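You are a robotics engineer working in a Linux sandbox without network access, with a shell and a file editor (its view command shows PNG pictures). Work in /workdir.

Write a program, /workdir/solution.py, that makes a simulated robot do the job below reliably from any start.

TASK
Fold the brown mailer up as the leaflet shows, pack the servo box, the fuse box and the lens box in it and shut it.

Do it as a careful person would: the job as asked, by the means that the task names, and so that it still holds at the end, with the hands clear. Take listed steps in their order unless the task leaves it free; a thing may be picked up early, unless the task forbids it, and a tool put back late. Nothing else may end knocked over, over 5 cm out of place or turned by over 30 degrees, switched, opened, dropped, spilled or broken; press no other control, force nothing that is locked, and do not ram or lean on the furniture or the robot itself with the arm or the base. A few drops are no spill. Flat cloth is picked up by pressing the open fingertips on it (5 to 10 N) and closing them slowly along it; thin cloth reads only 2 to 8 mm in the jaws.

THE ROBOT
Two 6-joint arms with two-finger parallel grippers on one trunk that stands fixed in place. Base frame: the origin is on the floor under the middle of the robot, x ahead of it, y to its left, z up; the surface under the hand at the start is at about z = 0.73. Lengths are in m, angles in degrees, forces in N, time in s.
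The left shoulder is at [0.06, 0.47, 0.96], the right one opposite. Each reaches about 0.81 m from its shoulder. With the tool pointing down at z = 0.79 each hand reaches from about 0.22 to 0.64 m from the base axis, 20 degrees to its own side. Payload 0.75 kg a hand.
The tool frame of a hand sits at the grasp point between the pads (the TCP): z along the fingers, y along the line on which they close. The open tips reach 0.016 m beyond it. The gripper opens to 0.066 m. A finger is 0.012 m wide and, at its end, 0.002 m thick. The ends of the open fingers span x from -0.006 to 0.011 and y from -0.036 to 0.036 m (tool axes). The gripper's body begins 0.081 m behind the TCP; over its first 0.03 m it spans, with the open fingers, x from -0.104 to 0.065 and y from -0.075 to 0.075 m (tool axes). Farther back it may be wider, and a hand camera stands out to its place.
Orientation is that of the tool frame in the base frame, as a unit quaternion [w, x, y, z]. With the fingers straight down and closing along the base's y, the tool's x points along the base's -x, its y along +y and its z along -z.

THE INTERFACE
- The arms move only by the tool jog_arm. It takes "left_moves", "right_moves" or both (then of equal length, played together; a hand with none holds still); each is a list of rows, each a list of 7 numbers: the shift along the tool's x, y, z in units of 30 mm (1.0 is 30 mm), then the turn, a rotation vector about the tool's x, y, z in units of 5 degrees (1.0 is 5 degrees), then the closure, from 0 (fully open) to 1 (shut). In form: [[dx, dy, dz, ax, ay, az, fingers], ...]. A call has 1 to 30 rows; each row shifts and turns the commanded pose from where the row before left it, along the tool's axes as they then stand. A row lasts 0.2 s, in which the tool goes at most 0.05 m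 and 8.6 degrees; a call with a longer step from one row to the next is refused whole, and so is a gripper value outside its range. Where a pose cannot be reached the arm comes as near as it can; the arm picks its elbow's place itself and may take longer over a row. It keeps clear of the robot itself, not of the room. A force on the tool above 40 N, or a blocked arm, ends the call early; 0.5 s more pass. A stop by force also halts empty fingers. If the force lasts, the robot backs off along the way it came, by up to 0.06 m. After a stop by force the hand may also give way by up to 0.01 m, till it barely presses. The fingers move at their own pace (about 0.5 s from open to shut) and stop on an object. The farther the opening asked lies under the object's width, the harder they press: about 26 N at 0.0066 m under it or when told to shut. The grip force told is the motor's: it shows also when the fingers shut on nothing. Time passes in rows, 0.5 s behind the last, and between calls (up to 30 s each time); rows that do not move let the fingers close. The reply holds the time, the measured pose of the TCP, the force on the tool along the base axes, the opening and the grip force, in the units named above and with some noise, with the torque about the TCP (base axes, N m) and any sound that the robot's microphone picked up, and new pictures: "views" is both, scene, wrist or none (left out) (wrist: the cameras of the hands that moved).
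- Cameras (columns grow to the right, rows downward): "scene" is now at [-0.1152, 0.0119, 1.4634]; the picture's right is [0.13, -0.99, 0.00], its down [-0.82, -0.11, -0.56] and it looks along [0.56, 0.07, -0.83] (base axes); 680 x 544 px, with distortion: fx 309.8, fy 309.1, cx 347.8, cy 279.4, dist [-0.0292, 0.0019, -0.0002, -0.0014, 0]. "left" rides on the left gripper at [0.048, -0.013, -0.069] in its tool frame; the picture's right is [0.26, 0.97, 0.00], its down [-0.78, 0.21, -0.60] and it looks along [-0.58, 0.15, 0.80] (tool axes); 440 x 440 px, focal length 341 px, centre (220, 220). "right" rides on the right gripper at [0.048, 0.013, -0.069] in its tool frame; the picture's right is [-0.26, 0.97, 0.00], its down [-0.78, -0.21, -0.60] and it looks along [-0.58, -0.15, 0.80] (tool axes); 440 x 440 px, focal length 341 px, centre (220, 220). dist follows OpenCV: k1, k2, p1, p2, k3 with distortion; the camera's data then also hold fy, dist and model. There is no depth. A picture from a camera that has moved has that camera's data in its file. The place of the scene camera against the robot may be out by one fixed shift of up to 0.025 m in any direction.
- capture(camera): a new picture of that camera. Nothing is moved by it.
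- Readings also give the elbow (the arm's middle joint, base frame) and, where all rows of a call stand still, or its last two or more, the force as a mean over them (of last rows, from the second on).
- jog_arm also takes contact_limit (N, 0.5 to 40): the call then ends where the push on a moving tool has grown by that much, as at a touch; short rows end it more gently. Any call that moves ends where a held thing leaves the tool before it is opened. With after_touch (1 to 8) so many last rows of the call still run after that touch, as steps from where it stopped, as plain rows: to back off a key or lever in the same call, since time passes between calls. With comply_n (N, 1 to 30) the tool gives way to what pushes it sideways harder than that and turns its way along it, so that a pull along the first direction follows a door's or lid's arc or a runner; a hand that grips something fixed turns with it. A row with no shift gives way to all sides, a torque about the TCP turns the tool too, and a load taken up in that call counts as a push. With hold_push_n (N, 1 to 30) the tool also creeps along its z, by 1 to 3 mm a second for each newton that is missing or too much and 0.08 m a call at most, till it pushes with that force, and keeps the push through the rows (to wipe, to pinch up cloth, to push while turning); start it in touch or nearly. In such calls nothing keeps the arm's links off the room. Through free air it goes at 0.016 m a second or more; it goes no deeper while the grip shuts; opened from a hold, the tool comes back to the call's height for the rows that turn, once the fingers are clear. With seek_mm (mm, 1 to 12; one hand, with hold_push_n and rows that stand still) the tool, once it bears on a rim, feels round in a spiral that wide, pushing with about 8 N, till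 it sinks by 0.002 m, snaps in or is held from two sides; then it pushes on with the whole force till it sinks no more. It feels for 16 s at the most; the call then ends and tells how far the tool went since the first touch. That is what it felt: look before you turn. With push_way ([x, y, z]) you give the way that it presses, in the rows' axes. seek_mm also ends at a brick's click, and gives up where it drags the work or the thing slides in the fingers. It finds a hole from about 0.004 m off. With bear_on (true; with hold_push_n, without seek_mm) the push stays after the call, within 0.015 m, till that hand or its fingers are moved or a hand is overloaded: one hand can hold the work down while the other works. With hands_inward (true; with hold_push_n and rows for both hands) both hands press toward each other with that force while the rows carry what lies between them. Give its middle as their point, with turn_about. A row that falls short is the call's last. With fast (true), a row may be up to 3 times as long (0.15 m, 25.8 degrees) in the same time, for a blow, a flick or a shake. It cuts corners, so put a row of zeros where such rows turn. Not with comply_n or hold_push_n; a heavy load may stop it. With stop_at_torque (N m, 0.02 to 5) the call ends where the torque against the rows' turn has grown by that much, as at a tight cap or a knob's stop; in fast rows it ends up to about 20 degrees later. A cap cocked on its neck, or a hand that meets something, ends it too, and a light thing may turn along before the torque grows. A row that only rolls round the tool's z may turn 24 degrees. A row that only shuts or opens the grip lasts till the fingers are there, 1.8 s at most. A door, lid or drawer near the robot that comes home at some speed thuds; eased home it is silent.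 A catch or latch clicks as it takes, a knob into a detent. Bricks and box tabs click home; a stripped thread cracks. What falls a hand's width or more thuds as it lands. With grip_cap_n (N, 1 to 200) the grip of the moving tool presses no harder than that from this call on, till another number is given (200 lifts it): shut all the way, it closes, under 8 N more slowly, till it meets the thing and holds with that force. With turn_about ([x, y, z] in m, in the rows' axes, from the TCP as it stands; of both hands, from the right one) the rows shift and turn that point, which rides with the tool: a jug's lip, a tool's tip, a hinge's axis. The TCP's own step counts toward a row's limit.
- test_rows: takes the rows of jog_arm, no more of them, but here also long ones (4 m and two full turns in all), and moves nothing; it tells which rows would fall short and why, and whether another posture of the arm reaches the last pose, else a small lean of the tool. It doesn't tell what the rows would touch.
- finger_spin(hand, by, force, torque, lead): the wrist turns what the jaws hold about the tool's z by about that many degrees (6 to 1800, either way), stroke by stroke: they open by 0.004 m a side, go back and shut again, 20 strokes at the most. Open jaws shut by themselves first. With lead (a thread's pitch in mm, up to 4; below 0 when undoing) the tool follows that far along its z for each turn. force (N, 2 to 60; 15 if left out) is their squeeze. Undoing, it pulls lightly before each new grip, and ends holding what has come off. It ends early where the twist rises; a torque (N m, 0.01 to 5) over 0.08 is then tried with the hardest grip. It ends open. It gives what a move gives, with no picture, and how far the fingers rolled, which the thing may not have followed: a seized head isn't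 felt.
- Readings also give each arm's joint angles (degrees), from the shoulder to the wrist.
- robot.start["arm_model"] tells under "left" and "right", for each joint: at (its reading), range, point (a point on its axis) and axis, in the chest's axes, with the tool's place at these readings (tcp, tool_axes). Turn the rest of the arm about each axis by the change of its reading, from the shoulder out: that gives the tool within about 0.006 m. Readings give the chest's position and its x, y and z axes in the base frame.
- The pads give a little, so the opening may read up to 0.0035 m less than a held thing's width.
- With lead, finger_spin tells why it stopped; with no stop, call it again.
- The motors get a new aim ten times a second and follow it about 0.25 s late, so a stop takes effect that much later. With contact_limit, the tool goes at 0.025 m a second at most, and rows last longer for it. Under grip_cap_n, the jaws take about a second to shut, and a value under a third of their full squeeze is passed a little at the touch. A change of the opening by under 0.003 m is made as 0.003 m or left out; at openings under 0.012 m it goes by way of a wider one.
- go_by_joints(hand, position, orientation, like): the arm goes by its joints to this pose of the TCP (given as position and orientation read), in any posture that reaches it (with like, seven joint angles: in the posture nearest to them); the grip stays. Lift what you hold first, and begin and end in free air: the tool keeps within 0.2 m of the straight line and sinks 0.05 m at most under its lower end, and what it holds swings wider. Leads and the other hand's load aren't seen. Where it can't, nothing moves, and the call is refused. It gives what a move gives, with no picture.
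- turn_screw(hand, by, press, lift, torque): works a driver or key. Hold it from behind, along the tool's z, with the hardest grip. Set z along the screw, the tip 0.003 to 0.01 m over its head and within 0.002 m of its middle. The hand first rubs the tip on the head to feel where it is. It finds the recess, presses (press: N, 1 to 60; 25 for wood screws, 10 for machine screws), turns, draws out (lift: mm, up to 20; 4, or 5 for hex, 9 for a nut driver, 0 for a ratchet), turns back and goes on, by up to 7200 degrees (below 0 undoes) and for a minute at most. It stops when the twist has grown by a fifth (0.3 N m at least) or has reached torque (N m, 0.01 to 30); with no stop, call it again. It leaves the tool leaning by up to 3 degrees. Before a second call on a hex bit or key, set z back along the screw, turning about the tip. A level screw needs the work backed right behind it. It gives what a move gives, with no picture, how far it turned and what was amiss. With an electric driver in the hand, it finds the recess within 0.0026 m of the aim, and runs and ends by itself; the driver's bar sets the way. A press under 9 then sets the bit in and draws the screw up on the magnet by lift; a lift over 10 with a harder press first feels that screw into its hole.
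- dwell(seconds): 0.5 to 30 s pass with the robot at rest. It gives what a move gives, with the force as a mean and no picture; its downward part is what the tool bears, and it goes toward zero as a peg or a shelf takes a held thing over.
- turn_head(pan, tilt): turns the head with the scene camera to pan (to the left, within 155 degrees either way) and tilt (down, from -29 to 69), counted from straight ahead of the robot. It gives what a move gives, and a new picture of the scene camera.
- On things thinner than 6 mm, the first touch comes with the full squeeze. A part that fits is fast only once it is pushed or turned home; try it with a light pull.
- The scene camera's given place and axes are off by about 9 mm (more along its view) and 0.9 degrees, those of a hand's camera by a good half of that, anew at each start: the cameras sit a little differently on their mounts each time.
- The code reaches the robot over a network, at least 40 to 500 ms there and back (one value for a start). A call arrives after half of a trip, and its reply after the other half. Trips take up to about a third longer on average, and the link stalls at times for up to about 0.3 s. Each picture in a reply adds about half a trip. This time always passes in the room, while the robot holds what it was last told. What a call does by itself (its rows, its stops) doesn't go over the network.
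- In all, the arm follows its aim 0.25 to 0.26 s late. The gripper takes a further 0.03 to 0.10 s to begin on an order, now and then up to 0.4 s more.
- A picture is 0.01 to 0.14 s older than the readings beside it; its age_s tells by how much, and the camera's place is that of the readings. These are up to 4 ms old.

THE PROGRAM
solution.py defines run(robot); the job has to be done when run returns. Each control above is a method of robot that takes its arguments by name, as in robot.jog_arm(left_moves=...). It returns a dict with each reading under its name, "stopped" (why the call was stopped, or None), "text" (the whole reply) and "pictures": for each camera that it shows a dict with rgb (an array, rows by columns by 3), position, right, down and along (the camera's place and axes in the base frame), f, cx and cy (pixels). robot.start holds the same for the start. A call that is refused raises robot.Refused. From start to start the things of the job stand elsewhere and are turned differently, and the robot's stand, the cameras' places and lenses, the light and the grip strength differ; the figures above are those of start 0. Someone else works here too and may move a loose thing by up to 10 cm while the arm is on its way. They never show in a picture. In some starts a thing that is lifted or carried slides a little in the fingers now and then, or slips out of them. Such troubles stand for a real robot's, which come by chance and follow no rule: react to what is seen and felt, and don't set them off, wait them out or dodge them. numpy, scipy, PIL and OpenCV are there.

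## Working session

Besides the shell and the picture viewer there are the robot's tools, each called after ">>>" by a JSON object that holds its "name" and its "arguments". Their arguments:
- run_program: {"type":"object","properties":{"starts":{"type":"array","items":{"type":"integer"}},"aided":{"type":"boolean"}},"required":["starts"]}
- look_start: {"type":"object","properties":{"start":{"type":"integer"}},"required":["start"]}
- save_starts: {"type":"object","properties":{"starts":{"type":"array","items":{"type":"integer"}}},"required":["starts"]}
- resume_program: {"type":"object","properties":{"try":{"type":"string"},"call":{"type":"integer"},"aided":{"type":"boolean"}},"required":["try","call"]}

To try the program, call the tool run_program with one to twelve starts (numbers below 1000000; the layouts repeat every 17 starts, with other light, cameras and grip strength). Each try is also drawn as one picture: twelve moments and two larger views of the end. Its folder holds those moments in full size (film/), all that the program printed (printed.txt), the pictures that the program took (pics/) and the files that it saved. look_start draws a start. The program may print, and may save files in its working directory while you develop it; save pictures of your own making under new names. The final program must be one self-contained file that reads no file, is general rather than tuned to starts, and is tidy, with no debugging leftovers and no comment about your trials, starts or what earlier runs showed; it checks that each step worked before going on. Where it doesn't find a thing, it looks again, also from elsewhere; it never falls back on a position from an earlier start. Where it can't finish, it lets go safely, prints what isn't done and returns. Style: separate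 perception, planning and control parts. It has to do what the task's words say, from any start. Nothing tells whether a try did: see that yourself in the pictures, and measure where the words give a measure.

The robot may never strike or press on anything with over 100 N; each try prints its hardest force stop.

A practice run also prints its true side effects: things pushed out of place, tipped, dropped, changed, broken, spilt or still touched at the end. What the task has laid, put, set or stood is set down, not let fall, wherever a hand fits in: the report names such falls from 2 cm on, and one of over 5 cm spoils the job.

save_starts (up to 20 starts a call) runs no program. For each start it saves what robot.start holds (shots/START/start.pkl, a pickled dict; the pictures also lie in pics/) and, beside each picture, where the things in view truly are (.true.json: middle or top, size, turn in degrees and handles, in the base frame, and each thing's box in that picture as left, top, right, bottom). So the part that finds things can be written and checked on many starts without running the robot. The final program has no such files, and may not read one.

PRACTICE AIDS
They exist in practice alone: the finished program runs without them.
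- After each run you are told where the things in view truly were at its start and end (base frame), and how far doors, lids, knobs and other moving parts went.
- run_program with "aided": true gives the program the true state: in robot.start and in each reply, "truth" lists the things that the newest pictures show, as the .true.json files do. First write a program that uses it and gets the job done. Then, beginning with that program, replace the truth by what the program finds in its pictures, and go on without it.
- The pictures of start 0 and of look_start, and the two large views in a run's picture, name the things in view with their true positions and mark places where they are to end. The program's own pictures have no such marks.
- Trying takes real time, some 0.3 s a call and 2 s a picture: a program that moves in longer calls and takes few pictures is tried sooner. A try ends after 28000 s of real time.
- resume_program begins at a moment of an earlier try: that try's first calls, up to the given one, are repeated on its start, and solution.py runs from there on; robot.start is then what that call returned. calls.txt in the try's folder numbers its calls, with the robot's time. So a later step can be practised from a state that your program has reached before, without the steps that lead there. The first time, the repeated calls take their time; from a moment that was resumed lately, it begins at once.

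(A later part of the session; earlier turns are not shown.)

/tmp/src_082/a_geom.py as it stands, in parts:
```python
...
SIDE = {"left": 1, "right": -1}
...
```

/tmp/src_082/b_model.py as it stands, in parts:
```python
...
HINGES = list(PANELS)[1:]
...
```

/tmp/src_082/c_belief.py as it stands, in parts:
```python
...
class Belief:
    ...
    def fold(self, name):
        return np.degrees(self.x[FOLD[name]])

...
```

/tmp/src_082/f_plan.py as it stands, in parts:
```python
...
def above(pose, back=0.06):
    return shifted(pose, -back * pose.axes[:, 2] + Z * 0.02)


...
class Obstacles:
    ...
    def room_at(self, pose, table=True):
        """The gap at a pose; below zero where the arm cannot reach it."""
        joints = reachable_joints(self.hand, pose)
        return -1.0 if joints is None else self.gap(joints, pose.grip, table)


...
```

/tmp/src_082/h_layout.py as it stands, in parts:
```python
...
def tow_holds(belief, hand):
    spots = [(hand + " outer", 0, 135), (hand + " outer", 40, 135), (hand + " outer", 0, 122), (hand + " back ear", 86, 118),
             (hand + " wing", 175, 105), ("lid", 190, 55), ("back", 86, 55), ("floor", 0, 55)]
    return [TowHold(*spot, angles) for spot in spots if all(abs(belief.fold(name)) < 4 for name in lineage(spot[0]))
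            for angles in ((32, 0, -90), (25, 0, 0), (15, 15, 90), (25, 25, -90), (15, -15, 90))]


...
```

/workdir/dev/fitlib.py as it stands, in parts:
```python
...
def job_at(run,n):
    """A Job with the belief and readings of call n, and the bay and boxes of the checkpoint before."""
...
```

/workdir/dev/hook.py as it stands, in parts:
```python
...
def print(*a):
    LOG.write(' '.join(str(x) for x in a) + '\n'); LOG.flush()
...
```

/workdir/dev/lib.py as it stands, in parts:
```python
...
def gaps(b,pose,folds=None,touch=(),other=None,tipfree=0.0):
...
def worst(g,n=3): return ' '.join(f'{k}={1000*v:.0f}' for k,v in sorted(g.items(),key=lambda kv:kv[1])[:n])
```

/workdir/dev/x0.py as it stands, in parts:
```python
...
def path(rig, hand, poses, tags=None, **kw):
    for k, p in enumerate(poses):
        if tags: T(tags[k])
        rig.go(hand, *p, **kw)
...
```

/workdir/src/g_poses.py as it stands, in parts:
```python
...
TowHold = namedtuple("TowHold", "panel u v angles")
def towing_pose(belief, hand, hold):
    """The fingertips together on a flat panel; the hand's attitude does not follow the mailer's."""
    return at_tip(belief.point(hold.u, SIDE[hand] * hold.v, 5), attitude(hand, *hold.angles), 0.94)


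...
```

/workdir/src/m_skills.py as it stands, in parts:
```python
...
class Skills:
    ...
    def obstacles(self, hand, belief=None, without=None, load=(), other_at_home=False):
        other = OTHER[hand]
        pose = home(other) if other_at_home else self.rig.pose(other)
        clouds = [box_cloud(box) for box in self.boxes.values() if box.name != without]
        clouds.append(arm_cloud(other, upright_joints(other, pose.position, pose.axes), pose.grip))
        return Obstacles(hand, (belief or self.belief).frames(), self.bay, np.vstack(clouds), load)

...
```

```bash
cd /workdir; sed -n 45,70p dev/fitlib.py; cat src/f_plan.py
```

```text
    return vec(*(dst.mean(0)-turn(Z,yaw)[:2,:2]@src.mean(0)),yaw)
class Still:
    Refused=Exception
    def __init__(s,reply): s.start=reply
def job_at(run,n):
    """A Job with the belief and readings of call n, and the bay and boxes of the checkpoint before."""
    d=sorted(glob.glob(f'/workdir/runs/{run}*'))[0]; L=pickle.load(open(d+'/log.pkl','rb')); e=next(e for e in L if e['n']==n)
    k=max(k for k in (int(f.split('_')[-1][:-4]) for f in glob.glob(d+'/state_*.pkl')) if k<=n); s=pickle.load(open(f'{d}/state_{k}.pkl','rb'))
    j=Job(Still(e['reply'])); j.belief.__dict__.update(s['belief']); j.belief.x=e['x'].copy()
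    c=next((c for c in L if c['n']>=n and c['cov'] is not None),None)
    if c: j.belief.cov=c['cov'].copy(); j.belief.x=c['x'].copy()
    j.bay=Bay(*s['bay']); j.boxes={k:Box(*b) for k,b in s['boxes'].items()}
    for c,v in s['views'].items(): j.last_views[c]=View.__new__(View); j.last_views[c].__dict__.update(v,rgb=np.zeros(v['rgb'],np.uint8))
    for h in SIDE: j.rig.resync(h,1-j.rig.opening(h)/FULL_OPENING)
    return j

# ----------------------------------------------------------------------------
# Planning
# ----------------------------------------------------------------------------

def attitude(hand, lean, pitch=0, spin=0):
    """Tool axes in the mailer's frame, from fingers down and closing along v.

    The hand leans toward its own side and pitches toward the lid; a spin of 90 degrees
    turns its camera toward its own side.
    """
    s = SIDE[hand]
    return rot(Y, pitch) @ rot(X, -s * lean) @ rot(Z, -s * spin) @ DOWN


def home(hand):
    """Where a hand waits, out of the scene camera's way."""
    return Pose(vec(0.27, SIDE[hand] * 0.40, 0.96), DOWN, 0.0)


def above(pose, back=0.06):
    return shifted(pose, -back * pose.axes[:, 2] + Z * 0.02)


def swung(pose, pivot, axis, degrees):
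    rotation = rot(axis, degrees)
    return Pose(pivot + rotation @ (pose.position - pivot), rotation @ pose.axes, pose.grip)


def off_table(pose, height=4 * MM):
    return shifted(pose, Z * max(0, TABLE + height - finger_cloud(pose)[:, 2].min()))


def between_keys(keys, at):
    """A row between those of a table of key values; `at` counts rows."""
    return [np.interp(at, range(len(keys)), column) for column in np.transpose(keys)]


def finger_cloud(pose, finger=0):
    plus, minus = both_fingers(FINGER_POINTS, FULL_OPENING * (1 - pose.grip))
    return pose.position + {1: plus, -1: minus, 0: np.vstack([plus, minus])}[finger] @ pose.axes.T


def body_cloud(pose):
    return pose.position + BODY_POINTS @ pose.axes.T


def distance_map(outline):
    """Distance (m) from an outline on a millimetre grid, with the grid's corner."""
    corner = outline[:, :2].min(0) - 40 * MM
    cells = (outline[:, 1::-1] - corner[::-1]) / MM
    outside = np.ones(tuple(np.ceil(cells.max(0)[::-1]).astype(int) + 41), np.uint8)
    cv2.fillPoly(outside, [np.round(cells).astype(np.int32)], 0)
    return cv2.distanceTransform(outside, cv2.DIST_L2, 5) * MM, corner


PANEL_DISTANCE = {name: distance_map(panel.outline) for name, panel in PANELS.items()}


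def beside_panel(name, flat):
    """How far points in flat coordinates lie beside a panel's outline (40 mm at most)."""
    distance, corner = PANEL_DISTANCE[name]
    cells = np.clip(np.round((flat[:, :2] - corner) / MM).astype(int), 0, np.array(distance.shape) - 1)
    return distance[cells[:, 0], cells[:, 1]]


def panel_gap(frames, name, points):
    flat = (points - frames[name][1]) @ frames[name][0]
    return np.hypot(beside_panel(name, flat), flat[:, 2] - CARD / 2).min() - CARD / 2


JOINT_RANGE = np.radians([(-170, 170), (-100, 68), (22, 160), (-165, 165), (8, 122), (-170, 170)])
CLEARANCE = 14 * MM
LEAFLET_SLOPE = 0.2


def reachable_joints(hand, pose):
    q = upright_joints(hand, pose.position, pose.axes)
    return q if q is not None and np.all((q > JOINT_RANGE[:, 0]) & (q < JOINT_RANGE[:, 1])) else None


def arm_cloud(hand, joints, grip):
    """Points on the fingers, the hand and the forearm."""
    position, axes, pivots, directions = chain(hand, joints)
    pose = Pose(position, axes, grip)
    ring = 35 * MM * np.array([directions[2], -directions[2], *(s * np.cross(*directions[2:4]) for s in (1, -1))])
    forearm = (np.linspace(pivots[2], pivots[3], 16)[:, None] + ring).reshape(-1, 3)
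    return np.vstack([finger_cloud(pose)[::4], body_cloud(pose), forearm])


def box_cloud(box):
    length, width, height = BOX_SIZE[box.name] / MM
    corners = box_corners((-length / 2, -width / 2, 0), (length / 2, width / 2, height))
    return box.place + surface_points(corners, 5 * MM) @ rot(Z, box.yaw).T


def room_gap(bay, points):
    """How far points stay from the robot's plate, the leaflets and the things in the next bay.

    The bay's clearings are places where a box was seen, so that nothing else stands there.
    """
    x, y, height = (points - Z * TABLE).T

    def corner(beside, over):
        return np.hypot(np.maximum(beside, 0), np.maximum(over, 0)).min()

    to_leaflet, to_line = bay.far + LEAFLET_SLOPE * height - x, bay.left - y
    for place in bay.clearings:
        to_line[np.hypot(x - place[0], y - place[1]) < 0.08] = 0.1
    return min(corner(x - PLATE_FRONT, height + TABLE - PLATE_TOP) - 8 * MM, to_leaflet.min(),
               corner(to_leaflet - 0.06, to_line + 0.01),
               corner(to_line + 0.035, height - 0.075), corner(to_line + 0.13, height - 0.11))


def panel_outlines(frames):
    return {name: PANELS[name].outline @ rotation.T + shift for name, (rotation, shift) in frames.items()}


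class Obstacles:
    """What a hand keeps clear of: the mailer, the bay's bounds, and `others`, points on boxes and the other arm.

    `load` holds points on what the hand carries, in the tool's frame.
    """

    def __init__(self, hand, frames, bay, others, load=()):
        self.hand, self.frames, self.bay = hand, frames, bay
        self.raised = [name for name, outline in panel_outlines(frames).items() if outline[:, 2].max() > TABLE + 6 * MM]
        self.others, self.load = cKDTree(np.reshape(others, (-1, 3))), np.reshape(load, (-1, 3))

    def gap(self, joints, grip, table=True):
        position, axes = chain(self.hand, joints)[:2]
        points = np.vstack([arm_cloud(self.hand, joints, grip), position + self.load @ axes.T])
        return min(points[:, 2].min() - TABLE - CARD if table else np.inf, room_gap(self.bay, points),
                   self.others.query(points[::2], distance_upper_bound=0.06)[0].min(),
                   *(panel_gap(self.frames, name, points) for name in self.raised))

    def room_at(self, pose, table=True):
        """The gap at a pose; below zero where the arm cannot reach it."""
        joints = reachable_joints(self.hand, pose)
        return -1.0 if joints is None else self.gap(joints, pose.grip, table)


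def joint_line(start, end, step=np.radians(6)):
    return np.linspace(start, end, 2 + int(np.abs(end - start).max() / step))[1:]


def waypoints(belief, hand):
    """Places beside, before and over the mailer through which a hand may travel."""
    places = ((-10, 230, 190), (-60, 230, 120), (-50, 130, 130), (-40, 40, 130), (-60, 330, 200), (100, 260, 200),
              (130, 260, 90))
    return [belief.point(u, SIDE[hand] * v, z) for u, v, z in places] + [home(hand).position]


def plan_route(obstacles, start, goal, places):
    """Poses that lead from one pose to another through free air, by way of some of the given places."""
    hand = obstacles.hand
    ends = [upright_joints(hand, pose.position, pose.axes) for pose in (start, goal)]
    if ends[0] is None or ends[1] is None:
        raise NoWay(f"the {hand} arm cannot reach {np.round(goal.position, 3)}")
    stops = [shifted(pose, Z * lift) for pose in (start, goal) for lift in (0.025, 0.06, 0.12)]
    stops += [shifted(pose, -0.04 * pose.axes[:, 2]) for pose in (start, goal)]
    stops += [Pose(place, axes, goal.grip) for place in places for axes in (start.axes, goal.axes, DOWN)]
    nodes = ends + [q for q in (reachable_joints(hand, stop) for stop in stops) if q is not None]
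    grip = min(start.grip, goal.grip)
    gaps = [min(obstacles.gap(q, grip), 1.5 * CLEARANCE) for q in nodes]
    places = [chain(hand, q)[0] for q in nodes]

    def cost(a, b):
        return 0.05 + np.linalg.norm(places[a] - places[b]) + 0.08 * np.abs(nodes[a] - nodes[b]).max()

    def free(a, b):
        line = joint_line(nodes[a], nodes[b], np.radians(2))
        slack = 0.5 * MM * np.arange(len(line)) - MM
        needed = np.minimum(CLEARANCE, np.minimum(gaps[a] + slack, gaps[b] + slack[::-1]))
        return all(obstacles.gap(q, grip) >= need for q, need in zip(line[:-1], needed))

    queue, done = [(0.0, 0.0, [0])], {k for k in range(2, len(nodes)) if gaps[k] < CLEARANCE}
    while queue:
        _, spent, route = heapq.heappop(queue)
        last = route[-1]
        if last in done or (len(route) > 1 and not free(route[-2], last)):
            continue
        if last == 1:
            return [Pose(*chain(hand, q)[:2], goal.grip)
                    for a, b in zip(route, route[1:]) for q in joint_line(nodes[a], nodes[b])]
        done.add(last)
        for k in set(range(len(nodes))) - done:
            heapq.heappush(queue, (spent + cost(last, k) + cost(k, 1), spent + cost(last, k), route + [k]))
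    raise NoWay(f"no free way for the {hand} hand")


CALIBRATION_VIEWS = (  # lean, pitch, spin, the point looked at (u, v), distance
    (15, 20, 0, (120, 30), 0.3), (35, 0, -20, (130, 60), 0.2), (5, 0, 40, (40, 70), 0.26),
    (0, 0, 90, (60, 40), 0.3), (5, -15, 150, (30, 100), 0.24), (0, -20, 100, (140, 90), 0.18))
WORKING_VIEWS = (
    (25, 0, -90, (60, 60), 0.22), (50, 0, 0, (40, 90), 0.18), (45, 0, 90, (40, 130), 0.17),
    (5, -24, 180, (20, 70), 0.17))


def camera_pose(hand, target, distance, axes):
    """The pose from which a hand's camera looks straight at a target."""
    s = SIDE[hand]
    return Pose(target - axes @ (vec(48, -13 * s, -69) * MM + distance * vec(-0.58, 0.15 * s, 0.80)), axes, 0.0)


def vantage_near(obstacles, target, distance, lean, pitch, spin, room=0.04):
    """A free pose for looking at a target, with an attitude as near as may be to the given one, or None."""
    changes = sorted(itertools.product(range(-20, 50, 10), range(-30, 31, 10)), key=lambda change: np.hypot(*change))
    poses = (camera_pose(obstacles.hand, target, distance, attitude(obstacles.hand, lean + a, pitch + b, spin))
             for a, b in changes)
    return next((pose for pose in poses if obstacles.room_at(pose) > room), None)


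def best_vantages(belief, obstacles, view, hinges):
    """Free poses for the camera of `view`, first those that would tell most about some hinges and the mailer's place."""
    hand = view.name
    target = np.mean([belief.point(*PANELS[name].outline.mean(0) / MM, name) for name in hinges], 0)
    weights = np.zeros(len(belief.x))
    weights[POSE], weights[[FOLD[name] for name in hinges]] = (10, 10, 1), 1
    rated = []
    for *angles, distance in itertools.product((0, 25, 50), (-25, 0, 25), (-90, 0, 90, 170), (0.17, 0.26)):
        pose = camera_pose(hand, target, distance, belief.axes @ attitude(hand, *angles))
        if obstacles.room_at(pose) > 0.03:
            joints = reachable_joints(hand, pose) - belief.x[ZEROS[hand]]
            imagined = view.imagined({**view.joints, hand: joints}, {**view.opening, hand: FULL_OPENING})
            effort = 1 + 0.08 * np.abs(joints - view.joints[hand]).max()
            rated.append((effort * spreads_after(belief, imagined) @ weights, pose))
    return [pose for _, pose in sorted(rated, key=lambda item: item[0])]
```

```bash
cd /workdir; cat > /tmp/t.py <<'E'
import sys; sys.path.insert(0,'/workdir/dev')
from lib import *
from fitlib import job_at
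import fitlib
j=job_at('083_start8',256); b=j.belief
print(j.bay[:3], b.x[:3], [(n,round(b.fold(n))) for n in HINGES if abs(b.fold(n))>2])
for hand in SIDE:
    ob=j.obstacles(hand,other_at_home=True)
    for hold in tow_holds(b,hand):
        p=towing_pose(b,hand,hold)
        r=[ob.room_at(q,table=False) for q in (above(p),p)]
        if min(r)>-0.5: print(hand,hold,np.round(1000*np.array(r)),worst(gaps(b,p,touch=(hold.panel,)),2))
E
OMP_NUM_THREADS=1 python3 /tmp/t.py | cut -c1-170
```

```text
(np.float64(-0.22999999999999998), np.float64(0.399), np.float64(0.551)) [ 0.246 -0.013  0.008] [('back', 77), ('lid', 3), ('left wing', 3), ('left inner', 32), ('right i
left TowHold(panel='left outer', u=0, v=135, angles=(32, 0, -90)) [31. -8.] plate=0 left top=7
left TowHold(panel='left outer', u=0, v=135, angles=(25, 0, 0)) [36. -7.] plate=1 left top=9
left TowHold(panel='left outer', u=0, v=135, angles=(15, 15, 90)) [22.  5.] left top=8 left wing=9
left TowHold(panel='left outer', u=0, v=135, angles=(25, 25, -90)) [14.  1.] left wing=1 left top=6
left TowHold(panel='left outer', u=0, v=135, angles=(15, -15, 90)) [12. -8.] plate=0 left top=9
left TowHold(panel='left outer', u=40, v=135, angles=(32, 0, -90)) [39.  4.] left back ear=4 left top=7
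left TowHold(panel='left outer', u=40, v=135, angles=(25, 0, 0)) [31.  7.] left back ear=7 left top=9
left TowHold(panel='left outer', u=40, v=135, angles=(15, 15, 90)) [ 3. -1.] left wing=-1 left back ear=-1
left TowHold(panel='left outer', u=40, v=135, angles=(25, 25, -90)) [25. -1.] left back ear=-1 left wing=-1
left TowHold(panel='left outer', u=40, v=135, angles=(15, -15, 90)) [31. -5.] plate=3 left wing=5
left TowHold(panel='left outer', u=0, v=122, angles=(32, 0, -90)) [31. -8.] plate=0 left top=16
left TowHold(panel='left outer', u=0, v=122, angles=(25, 0, 0)) [36. -7.] plate=1 left wing=14
left TowHold(panel='left outer', u=0, v=122, angles=(15, 15, 90)) [15.  2.] left wing=2 plate=13
left TowHold(panel='left outer', u=0, v=122, angles=(25, 25, -90)) [8. 2.] left wing=2 left back ear=11
left TowHold(panel='left outer', u=0, v=122, angles=(15, -15, 90)) [12. -8.] plate=0 left top=18
left TowHold(panel='floor', u=0, v=55, angles=(32, 0, -90)) [ 9. -8.] left wing=-1 plate=0
left TowHold(panel='floor', u=0, v=55, angles=(25, 0, 0)) [26. -6.] left wing=-1 lid=-1
left TowHold(panel='floor', u=0, v=55, angles=(15, 15, 90)) [-1. -1.] lid=-1 left wing=-1
left TowHold(panel='floor', u=0, v=55, angles=(25, 25, -90)) [-1. -1.] left wing=-1 lid=-1
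left TowHold(panel='floor', u=0, v=55, angles=(15, -15, 90)) [13. -8.] plate=0 left wing=23
right TowHold(panel='right outer', u=0, v=135, angles=(32, 0, -90)) [31. -8.] plate=0 right top=7
right TowHold(panel='right outer', u=0, v=135, angles=(25, 0, 0)) [38. -5.] plate=3 right top=9
right TowHold(panel='right outer', u=0, v=135, angles=(15, 15, 90)) [22.  7.] right top=9 right wing=10
right TowHold(panel='right outer', u=0, v=135, angles=(25, 25, -90)) [14.  2.] right wing=2 right top=6
right TowHold(panel='right outer', u=40, v=135, angles=(32, 0, -90)) [39.  4.] right back ear=5 right top=7
right TowHold(panel='right outer', u=40, v=135, angles=(25, 0, 0)) [33.  7.] right back ear=7 right top=9
right TowHold(panel='right outer', u=40, v=135, angles=(15, 15, 90)) [ 3. -1.] right back ear=-1 lid=-1
right TowHold(panel='right outer', u=40, v=135, angles=(25, 25, -90)) [25. -1.] right back ear=-1 right wing=-1
right TowHold(panel='right outer', u=0, v=122, angles=(32, 0, -90)) [31. -8.] plate=0 right top=15
right TowHold(panel='right outer', u=0, v=122, angles=(25, 0, 0)) [37. -5.] plate=3 right wing=14
right TowHold(panel='right outer', u=0, v=122, angles=(15, 15, 90)) [15.  1.] right wing=1 plate=15
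right TowHold(panel='right outer', u=0, v=122, angles=(25, 25, -90)) [8. 2.] right wing=2 right back ear=11
right TowHold(panel='right outer', u=0, v=122, angles=(15, -15, 90)) [14. -8.] plate=0 right top=18
right TowHold(panel='floor', u=0, v=55, angles=(32, 0, -90)) [11. -8.] right wing=-1 plate=0
right TowHold(panel='floor', u=0, v=55, angles=(25, 0, 0)) [26. -5.] lid=-1 right wing=-1
right TowHold(panel='floor', u=0, v=55, angles=(15, 15, 90)) [-1. -1.] lid=-1 right wing=-1
right TowHold(panel='floor', u=0, v=55, angles=(25, 25, -90)) [-1. -1.] right wing=-1 lid=-0
right TowHold(panel='floor', u=0, v=55, angles=(15, -15, 90)) [13. -8.] plate=0 right wing=24
```

```bash
cd /workdir; cat > /tmp/t.py <<'E'
import sys; sys.path.insert(0,'/workdir/dev')
from lib import *
from fitlib import job_at
j=job_at('083_start8',256); b=j.belief; b.x[0]=0.228
hand='left'; ob=j.obstacles(hand,other_at_home=True); res=[]
for u,v in itertools.product((10,20,30,40),(132,)):
  for angles in itertools.product((20,30,40),(0,10,20,30),(-90,0,90)):
    hold=TowHold(hand+' outer',u,v,angles); p=towing_pose(b,hand,hold)
    res.append((min(ob.room_at(q,table=False) for q in (above(p),p)),hold))
for r,h in sorted(res,key=lambda t:-t[0])[:8]: print(round(1000*r,1),h)
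E
OMP_NUM_THREADS=1 python3 /tmp/t.py | cut -c1-170; cat src/c_belief.py
```

```text
8.8 TowHold(panel='left outer', u=20, v=132, angles=(20, 10, 0))
7.0 TowHold(panel='left outer', u=20, v=132, angles=(30, 10, 0))
6.9 TowHold(panel='left outer', u=40, v=132, angles=(20, 0, 0))
6.5 TowHold(panel='left outer', u=40, v=132, angles=(30, 0, 0))
5.9 TowHold(panel='left outer', u=40, v=132, angles=(40, 0, 0))
5.6 TowHold(panel='left outer', u=30, v=132, angles=(20, 10, 0))
5.5 TowHold(panel='left outer', u=30, v=132, angles=(30, 10, 0))
5.4 TowHold(panel='left outer', u=30, v=132, angles=(30, 0, 0))

# ----------------------------------------------------------------------------
# Perception
# ----------------------------------------------------------------------------

def white_balanced(image):
    """The image with the colour cast of its light, nearly grey parts taken out."""
    pixels = image[::4, ::4].reshape(-1, 3) + 1
    warmth = np.log(pixels[:, 0] / pixels[:, 2])
    grey = pixels[(pixels[:, 1] > 80) & (pixels.max(1) < 245) & (warmth > -0.35) & (warmth < 0.16)]
    return image / np.median(grey / grey[:, 1:2], 0) if len(grey) > 200 else image


class View:
    """A picture with the readings that belong to it."""

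    def __init__(self, name, reply):
        picture = reply["pictures"][name]
        self.name, self.rgb = name, np.ascontiguousarray(picture["rgb"])
        self.focal = vec(picture["f"], picture.get("fy", picture["f"]))
        self.centre = vec(picture["cx"], picture["cy"])
        self.dist = picture.get("dist", np.zeros(5))
        self.position = vec(*picture["position"])
        self.axes = Rotation.from_matrix(np.array([picture[k] for k in ("right", "down", "along")]).T).as_matrix()
        self.joints = {hand: read_joints(reply, hand) for hand in SIDE}
        self.opening = {hand: reply[hand + "_gripper_width"] for hand in SIDE}
        if name in SIDE:
            position, axes = read_pose(reply, name)
            self.position, self.axes = axes.T @ (self.position - position), axes.T @ self.axes
        self.smooth = white_balanced(cv2.GaussianBlur(self.rgb.astype(np.float32), (0, 0), 0.8))

    def imagined(self, joints, opening):
        """The geometry of a view that this hand's camera would have with the arms at other joint angles."""
        view = copy.copy(self)
        view.joints, view.opening = joints, opening
        return view


class Camera:
    """A view's camera at an estimated pose."""

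    def __init__(self, view, position, axes):
        self.view, self.position, self.axes = view, position, axes

    def depth(self, points):
        return (points - self.position) @ self.axes[:, 2]

    def project(self, points):
        local = (points - self.position) @ self.axes
        p = local[..., :2] / np.maximum(local[..., 2:], 0.005)
        k1, k2, p1, p2 = self.view.dist[:4]
        if k1:
            p = np.clip(p, -2, 2)
            x, y, r2 = p[..., 0], p[..., 1], (p * p).sum(-1)
            p = p * (1 + k1 * r2 + k2 * r2 * r2)[..., None] + np.stack(
                [2 * p1 * x * y + p2 * (r2 + 2 * x * x), p1 * (r2 + 2 * y * y) + 2 * p2 * x * y], -1)
        return p * self.view.focal + self.view.centre

    def gradient(self, points, normals):
        """How many pixels along `normals` the points' pictures move for each metre that they move."""
        here = self.project(points)
        return np.stack([((self.project(points + 1e-5 * d) - here) * normals).sum(-1) / 1e-5 for d in (X, Y, Z)], -1)


POSE = slice(0, 3)
FOLD = {name: 3 + k for k, name in enumerate(HINGES)}
ZEROS = {"left": slice(19, 25), "right": slice(25, 31)}
MOUNT = {"left": slice(31, 37), "right": slice(37, 43), "scene": slice(43, 49)}
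FOOT = {"left": slice(49, 52), "right": slice(52, 55)}
CALIBRATION, JITTER = slice(19, 55), slice(55, 61)


class Belief:
    """Gaussian estimate of the mailer's pose and folds and of the errors in joint zeros, cameras and arm feet.

    The last six entries hold the pose error of the one picture that is being fitted.
    """

    def __init__(self):
        self.x = np.zeros(JITTER.stop)
        spread = np.full(JITTER.stop, 1e-4)
        spread[POSE] = 0.3, 0.3, 1.0
        for hand in SIDE:
            spread[ZEROS[hand]] = np.radians([1.2, 0.7, 0.7, 3.5, 2.0, 3.0])
            spread[FOOT[hand]] = 5 * MM, 5 * MM, 2 * MM
            spread[MOUNT[hand]] = [4 * MM] * 3 + [0.007] * 3
        spread[MOUNT["scene"]] = [15 * MM] * 3 + [0.012] * 3
        self.cov = np.diag(spread ** 2)
        self.jitter = np.repeat([0.5 * MM, 0.002], 3)

    def copy(self):
        return copy.deepcopy(self)

    def reset(self, index, value, spread):
        self.x[index] = value
        self.cov[index, :] = 0
        self.cov[:, index] = 0
        self.loosen(index, spread)

    def loosen(self, index, spread):
        extra = np.zeros(len(self.x))
        extra[index] = np.square(spread)
        self.cov += np.diag(extra)

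    def spread(self, index):
        return np.sqrt(np.diag(self.cov)[index])

    def expect(self, name, degrees, spread):
        self.reset(FOLD[name], np.radians(degrees), np.radians(spread))

    def knows(self, name):
        return self.spread(FOLD[name]) < np.radians(3.5)

    def doubt(self, name, spread):
        self.loosen(FOLD[name], np.radians(spread))

    def unsettle(self, slip, creep):
        """Allows for the mailer having slipped (m) and for its raised folds having crept (degrees)."""
        self.loosen(POSE, (slip, slip, slip / 0.12))
        for name in HINGES:
            if any(self.fold(hinge) > 4 for hinge in lineage(name)):
                self.doubt(name, creep)

    def adopt(self, other):
        self.x, self.cov = other.x.copy(), other.cov.copy()

    def end_calibration(self):
        """Holds the robot's errors fixed from now on; what is left of them is put down to the single pictures."""
        self.reset(CALIBRATION, self.x[CALIBRATION], 1e-5)
        self.jitter = 1.6 * self.jitter

    @property
    def origin(self):
        return vec(self.x[0], self.x[1], TABLE)

    @property
    def axes(self):
        return turn(Z, self.x[2])

    def fold(self, name):
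        return np.degrees(self.x[FOLD[name]])

    def frames(self, folds=None):
        angles = {name: self.x[k] for name, k in FOLD.items()}
        angles.update({name: np.radians(angle) for name, angle in (folds or {}).items()})
        return panel_frames(self.origin, self.axes, angles)

    def point(self, u, v, z, panel="floor", folds=None):
        """Where a point of a panel is, given in flat coordinates (mm); `folds` overrides angles."""
        rotation, shift = self.frames(folds)[panel]
        return rotation @ vec(u, v, z) * MM + shift

    def arm(self, hand, joints):
        tool, axes, pivots, directions = chain(hand, joints + self.x[ZEROS[hand]])
        return tool + self.x[FOOT[hand]], axes, pivots + self.x[FOOT[hand]], directions

    def camera(self, view):
        mount, jitter = self.x[MOUNT[view.name]], self.x[JITTER]
        position, axes = view.position + mount[:3], from_rotvec(mount[3:]) @ view.axes
        if view.name in SIDE:
            tool, tool_axes = self.arm(view.name, view.joints[view.name])[:2]
            position, axes = tool + tool_axes @ position, tool_axes @ axes
        return Camera(view, position + jitter[:3], from_rotvec(jitter[3:]) @ axes)

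    def jacobian(self, view, panels, points, gradients):
        """Change of measurements with the state, given their gradients in the places of panel points."""
        rows = np.zeros((len(points), len(self.x)))

        def swing(pivot, axis):
            return (np.cross(axis, points - pivot) * gradients).sum(1)

        rows[:, :2], rows[:, 2] = gradients[:, :2], swing(self.origin, Z)
        frames = self.frames()
        for name, column in FOLD.items():
            moved = np.isin(panels, [p for p in PANELS if name in lineage(p)])
            rotation, shift = frames[name]
            rows[:, column] = moved * swing(rotation @ PANELS[name].hinge + shift, rotation @ PANELS[name].axis)
        eye, carrier = self.camera(view).position, np.eye(3)
        if view.name in SIDE:
            _, carrier, pivots, directions = self.arm(view.name, view.joints[view.name])
            rows[:, ZEROS[view.name]] = -np.stack([swing(*joint) for joint in zip(pivots, directions)], 1)
            rows[:, FOOT[view.name]] = -gradients
        for columns, axes in ((MOUNT[view.name], carrier), (JITTER, np.eye(3))):
            rows[:, columns] = -np.hstack([gradients @ axes, np.cross(points - eye, gradients) @ axes])
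        return rows


def card_mask(view):
    """The pixels that have the colour of brown card."""
    red, green, blue = np.moveaxis(np.log(view.smooth + 4), 2, 0)
    warmth = red - blue
    return (warmth > 0.22) & (warmth < 0.95) & (red - green > 0.15 * warmth) & (red - green < 0.62 * warmth)


def robot_mask(belief, view, spread=20):
    """The pixels that the robot may cover, with all that is black within `spread` pixels of its arms."""
    camera, mask = belief.camera(view), np.zeros(view.rgb.shape[:2], np.uint8)

    def cover(solid):
        between = np.vstack([(solid[:, None] * t + solid * (1 - t)).reshape(-1, 3) for t in (0.2, 0.5, 1)])
        between = between[camera.depth(between) > 0.015]
        if len(between):
            cv2.fillConvexPoly(mask, cv2.convexHull(camera.project(between).astype(np.int32)), 1)

    for hand in SIDE:
        tool, axes, pivots, _ = belief.arm(hand, view.joints[hand])
        for part in both_fingers(FINGER, view.opening[hand]) + ([] if hand == view.name else HAND_BODY):
            cover(tool + part @ axes.T)
        if hand != view.name:
            cover(np.vstack([pivots[k] + box_corners([-30] * 3, [30] * 3) for k in (2, 3)]))
    if spread:
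        dark = (view.smooth.max(2) < 75) & ~card_mask(view) & (grown(mask, spread) > 0)
        mask |= cv2.morphologyEx(dark.astype(np.uint8), cv2.MORPH_OPEN, np.ones((7, 7), np.uint8))
    for y in np.arange(-0.6, 0.6, 0.1):
        cover(np.array([(x, y + dy, PLATE_TOP) for x in (0, PLATE_FRONT) for dy in (0, 0.1)]))
    return grown(mask, 4)


def grown(mask, pixels):
    return cv2.dilate(mask, np.ones((2 * pixels + 1,) * 2, np.uint8))


class TableMap:
    """A grid over the table, seen from above; rows run along x and columns along y."""

    def __init__(self, cell, corner=(0.05, -0.5), size=(0.75, 1.2)):
        self.cell = cell
        rows, columns = np.mgrid[0:int(size[0] / cell), 0:int(size[1] / cell)]
        self.places = vec(*corner) + cell * np.stack([rows, columns], -1)
        self.xs, self.ys = self.places[:, 0, 0], self.places[0, :, 1]

    def sample(self, camera, image, height):
        points = np.dstack([self.places, np.full(self.places.shape[:2], TABLE + height)])
        pixels = np.where(camera.depth(points)[..., None] > 0.03, camera.project(points), -9)
        return cv2.remap(image.astype(np.float32), pixels.astype(np.float32), None, cv2.INTER_LINEAR)


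def match_mailer(belief, view, yaws):
    """Where on the table the mailer's shape, folded as believed, best covers the card in a view: x, y and yaw."""
    grid, half, camera = TableMap(4 * MM), 90, belief.camera(view)
    evidence = np.where(robot_mask(belief, view) | (view.smooth.max(2) < 45), 0, np.where(card_mask(view), 1, -1))
    evidence = np.pad(grid.sample(camera, evidence, 0), half)
    trial, best = belief.copy(), (-np.inf,)
    for trial.x[2] in yaws:
        shape = np.zeros((2 * half + 1,) * 2, np.uint8)
        for name, (rotation, shift) in trial.frames().items():
            rays = PANELS[name].outline @ rotation.T + shift - camera.position
            cast = camera.position + rays * (TABLE - camera.position[2]) / np.minimum(rays[:, 2:], -0.01)
            cv2.fillPoly(shape, [np.round((cast - trial.origin)[:, 1::-1] / grid.cell + half).astype(np.int32)], 1)
        scores = cv2.matchTemplate(evidence, 2 * shape.astype(np.float32) - grown(shape, 6), cv2.TM_CCORR)
        cell = np.unravel_index(np.argmax(scores), scores.shape)
        best = max(best, (scores[cell], *grid.places[cell], trial.x[2]))
    return vec(*best[1:])


Edges = namedtuple("Edges", "panels points pixels normals outline")


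def visible_edges(belief, view):
    """The edge pieces that a view should show. On the mailer's outline, the normals point away from the card."""
    camera, frames = belief.camera(view), belief.frames()
    points = np.array([flat @ frames[name][0].T + frames[name][1] for name, flat in zip(EDGE_PANELS, EDGE_POINTS)])
    pixels, depth = camera.project(points), camera.depth(points[:, 2])
    tangents = pixels[:, -1] - pixels[:, 0]
    keep = ((depth > 0.04) & (np.linalg.norm(tangents, axis=1) > 2.5)
            & np.all((pixels[:, 2] > -30) & (pixels[:, 2] < vec(*view.rgb.shape[1::-1]) + 30), 1))
    panels, points, pixels, depth, tangents = (a[keep] for a in (EDGE_PANELS, points, pixels, depth, tangents))
    middle, pixel_size = points[:, 2], depth[:, None] / view.focal[0]
    across = unit(np.cross(points[:, -1] - points[:, 0], middle - camera.position))
    probes = [middle + side * reach * across for reach in (0.3 * MM, 3 * pixel_size) for side in (-1, 1)]
    ranges, faces = cast_rays(frames, camera.position, np.vstack(probes))
    ranges, faces = ranges.reshape(4, -1), faces.reshape(4, -1, 3)
    empty = np.isinf(ranges)
    unhidden = np.abs(np.minimum(*ranges[:2]) - 1) * depth < 2.5 * MM
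    outline = (empty[0] != empty[1]) & np.all(empty[:2] == empty[2:], 0)
    crease = ~empty.any(0) & (np.linalg.norm(faces[0] - faces[1], axis=1) > 0.5) & (pixel_size[:, 0] < 1.1 * MM)
    away = camera.project(middle + np.where(empty[0], -1, 1)[:, None] * MM * across) - pixels[:, 2]
    normals = unit(tangents[:, ::-1] * (-1, 1))
    normals *= np.sign((away * normals).sum(1))[:, None]
    keep = unhidden & (outline | crease)
    return Edges(*(a[keep] for a in (panels, points, pixels, normals, outline)))


def find_steps(view, mask, edges, reach, count=4):
    """For each edge piece, the offsets of the clearest steps along its normal and their odds of being that edge."""
    offsets = np.arange(-reach - 2.0, reach + 2.1, 0.5)
    line = edges.pixels[:, :, None] + offsets[:, None] * edges.normals[:, None, None]
    where = [line[..., 1], line[..., 0]]
    hidden = map_coordinates(mask, where, order=0, cval=1).any(1)
    red, blue = (map_coordinates(view.smooth[..., k], where, order=1).mean(1) for k in (0, 2))
    signal = np.where(hidden, np.nan, np.where(edges.outline[:, None], red - blue, red))
    fall = np.nan_to_num(signal[:, :-6] - signal[:, 6:])
    fall = np.where(edges.outline[:, None], fall, np.abs(fall))
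    before, at, after = fall[:, :-2], fall[:, 1:-1], fall[:, 2:]
    contrast = at / (np.maximum(red[:, 1:-7], red[:, 7:-1]) + 20)
    odds = np.where(edges.outline[:, None], 600 * (contrast - 0.09), 300 * (contrast - 0.05))
    odds = np.clip(odds, 0, np.where(edges.outline, 100, 25)[:, None])
    odds *= (at > before) & (at >= after) & (before > 0) & (after > 0)
    fine = offsets[4:-4] + 0.25 * (before - after) / np.minimum(before - 2 * at + after, -1e-6)
    best = np.argsort(-odds / (1 + (offsets[4:-4] / reach) ** 2), 1)[:, :count]
    return np.take_along_axis(fine, best, 1), np.take_along_axis(odds, best, 1)


def best_pairing(mean, cov, rows, steps, odds, noise, width=24):
    """Pairs edge pieces with steps by a beam search over Kalman updates: the best mean, covariance and score."""
    means, covs, scores = mean[None], cov[None], np.zeros(1)
    for k in np.argsort(np.einsum("ij,jk,ik->i", rows, cov, rows) / (odds.max(1) + 1e-9)):
        gains = covs @ rows[k]
        variances = (gains @ rows[k] + noise[k] ** 2)[:, None]
        errors = steps[k] - (means @ rows[k])[:, None]
        rewards = np.log(odds[k] + 1e-9) - 0.5 * (np.log(2 * np.pi * variances) + errors ** 2 / variances)
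        skip = np.where(rewards.max(1) > 1, -2.0, 0.0)
        options = scores[:, None] + np.column_stack([rewards, skip])
        parents, picks = np.unravel_index(np.argsort(-options, None)[:width], options.shape)
        alive = options[parents, picks] > options.max() - 25
        parents, picks = parents[alive], picks[alive]
        weighted = gains[parents] / variances[parents] * (picks < len(odds[k]))[:, None]
        means = means[parents] + weighted * errors[parents, np.minimum(picks, len(odds[k]) - 1), None]
        covs = covs[parents] - weighted[:, :, None] * gains[parents, None]
        scores = options[parents, picks]
    return means[0], covs[0], scores[0]


def edge_model(belief, view, edges):
    """How the edges' places (in pixels along their normals) change with the state, and how true the model is."""
    gradients = belief.camera(view).gradient(edges.points[:, 2], edges.normals)
    error = np.where(edges.outline, 0.3, 0.6) * MM * np.linalg.norm(gradients, axis=1)
    return belief.jacobian(view, edges.panels, edges.points[:, 2], gradients), error


def uncovered(mask, edges):
    return ~map_coordinates(mask, edges.pixels.T[::-1], order=0, cval=1).any(0)


Fit = namedtuple("Fit", "belief score found missed")


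def fit_edges(prior, view, mask, begin):
    """Fits the mailer's edges in a view, setting out from the state `begin`.

    Also gives a score, the share of the outline that was found, and the panels whose outline was not.
    """
    fit = prior.copy()
    fit.x = begin.copy()
    for slack, limit in ((1.5, 60), (1.0, 40), (0.6, 8), (0.5, 4)):
        edges = visible_edges(fit, view)
        if len(edges.panels) < 4:
            return Fit(prior, 0, 0, set())
        rows, error = edge_model(fit, view, edges)
        reach = np.clip(3 * np.sqrt(np.einsum("ij,jk,ik->i", rows, prior.cov, rows).max()), 4, limit)
        steps, odds = find_steps(view, mask, edges, np.ceil(reach))
        noise = np.hypot(slack, error)
        change, fit.cov, score = best_pairing(prior.x - fit.x, prior.cov, rows, steps, odds, noise)
        fit.x = fit.x + change
    found = np.any((np.abs(steps - (rows @ change)[:, None]) < 2.5 * noise[:, None]) & (odds > 0), 1)
    expected = edges.outline & uncovered(mask, edges)
    found, panels = found[expected], edges.panels[expected]
    missed = {name for name in PANELS if (panels == name).sum() >= 4 and found[panels == name].mean() < 0.35}
    return Fit(fit, score, found.mean() if len(found) else 1, missed)


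def fit_mailer(belief, view):
    """The best fit of the mailer in a view; folds that are little known are tried from several angles."""
    prior, mask = belief.copy(), robot_mask(belief, view)
    prior.reset(JITTER, 0, prior.jitter)
    best = fit_edges(prior, view, mask, prior.x)
    for index in FOLD.values():
        base, count = best.belief.x, int(np.degrees(prior.spread(index)) / 7.4)
        for angle in prior.x[index] + np.radians(15) * np.arange(-count, count + 1):
            if count and abs(angle - base[index]) > np.radians(7) and np.radians(-8) < angle < np.radians(135):
                begin = base.copy()
                begin[index] = angle
                best = max(best, fit_edges(prior, view, mask, begin), key=lambda fit: fit.score)
    best.belief.reset(JITTER, 0, 1e-4)
    return best


def search_mailer(belief, view):
    """The best fit of the mailer in a view when it may lie anywhere on the table."""
    moved = belief.copy()
    moved.reset(POSE, match_mailer(belief, view, np.radians(np.arange(-180, 180, 4))), (0.02, 0.02, 0.1))
    moved.cov[POSE, POSE] += np.diag(np.square([*2 * belief.spread(MOUNT[view.name])[:2], 0]))
    return fit_mailer(moved, view)


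def trusted(fit):
    return fit.score > 10 and fit.found >= (0.5 if fit.score > 25 else 0.75)


Outcome = namedtuple("Outcome", "score belief seen missed")


def fit_in_turn(belief, views, score):
    """Fits several views one after another; `seen` names the cameras whose views fitted."""
    seen, missed = set(), set()
    for view in views:
        fit = fit_mailer(belief, view)
        missed |= fit.missed
        if trusted(fit):
            belief, score, seen = fit.belief, score + fit.score, seen | {view.name}
    return Outcome(score, belief, seen, missed)


def updated(belief, views, former):
    """The best outcome of fitting some views of one moment; the first is the scene camera's.

    The views are tried from the belief as it is, as it would be after a knock, and with the `former` angles of folds
    that were just worked on. Where that leaves something unexplained, they are also tried with the mailer anywhere
    on the table and with the missed panels folded otherwise.
    """
    def best_with(prior, odds):
        outcomes.extend(fit_in_turn(prior, order, odds) for order in [views, views[::-1]][:len(views)])
        return max(outcomes, key=lambda outcome: outcome.score)

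    outcomes, knocked = [], belief.copy()
    knocked.unsettle(8 * MM, 5)
    best_with(belief, 0)
    best = best_with(knocked, -8)
    if former:
        unchanged = knocked.copy()
        for name, angle in former.items():
            unchanged.expect(name, angle, 7)
        best = best_with(unchanged, -12)
    if "scene" not in best.seen:
        fit = search_mailer(knocked, views[0])
        if trusted(fit):
            knocked.reset(POSE, fit.belief.x[POSE], (8 * MM, 8 * MM, 0.07))
            best = best_with(knocked, -12)
    if best.missed:
        knocked.x = best.belief.x.copy()
        for name in {hinge for panel in best.missed for hinge in lineage(panel)}:
            knocked.doubt(name, 30 if name in best.missed else 6)
        best = best_with(knocked, -14)
    return best


FINGER_EDGES = MM * np.array([np.linspace(a, b, 9)[2:-2] for a, b in (  # the outline of a fingertip as its camera sees it
    ((11.2, 11.25, 0), (9.07, 1.5, 15.5)), ((9.07, 0, 15.5), (-1, 0, 15.5)), ((-1, 0, 15.5), (-6.88, 1.73, 0)))])


def fit_fingers(belief, view):
    """The belief with a hand camera's mount fitted to where the black fingertips appear in its view."""
    fit, mount, offsets = belief.copy(), MOUNT[view.name], np.arange(-24, 24.1, 0.5)
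    for noise in (4, 2.5, 2.5):
        tool, axes = fit.arm(view.name, view.joints[view.name])[:2]
        points, camera = tool + np.vstack(both_fingers(FINGER_EDGES, view.opening[view.name])) @ axes.T, fit.camera(view)
        pixels = camera.project(points)
        normals = unit((pixels[:, -1] - pixels[:, 0])[:, ::-1] * (-1, 1))
        inside = np.repeat(pixels[0::3, 0] + pixels[2::3, -1], 3, 0) / 2
        normals *= np.sign(((pixels[:, 2] - inside) * normals).sum(1))[:, None]
        line = pixels[:, :, None] + offsets[:, None] * normals[:, None, None]
        light = map_coordinates(view.smooth[..., 1], [line[..., 1], line[..., 0]], order=1).mean(1)
        rise = (light[:, 6:] - light[:, :-6]) * (light[:, :-6] < 70)
        peak = np.maximum(rise - 0.6 * rise.max(1, keepdims=True), 1e-9)
        gradients, rows = camera.gradient(points[:, 2], normals), np.zeros((6, len(fit.x)))
        rows[:, mount] = -np.hstack([gradients @ axes, np.cross(points[:, 2] - camera.position, gradients) @ axes])
        steps, odds = (peak @ offsets[3:-3] / peak.sum(1))[:, None], 300 * (rise.max(1, keepdims=True) > 25)
        change, fit.cov, _ = best_pairing(belief.x - fit.x, belief.cov, rows, steps, odds, np.full(6, noise))
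        fit.x = fit.x + change
    return fit


def spreads_after(belief, view):
    """The spreads that the belief would have after a view."""
    edges, cov = visible_edges(belief, view), belief.cov.copy()
    cov[JITTER, JITTER] = np.diag(belief.jitter ** 2)
    rows, error = edge_model(belief, view, edges)
    noise = np.hypot(0.5, error) * np.where(edges.outline, 1.5, 3)
    rows = (rows / noise[:, None])[uncovered(robot_mask(belief, view, 0), edges)]
    return np.sqrt(np.diag(cov - cov @ rows.T @ np.linalg.solve(rows @ cov @ rows.T + np.eye(len(rows)), rows @ cov)))
```

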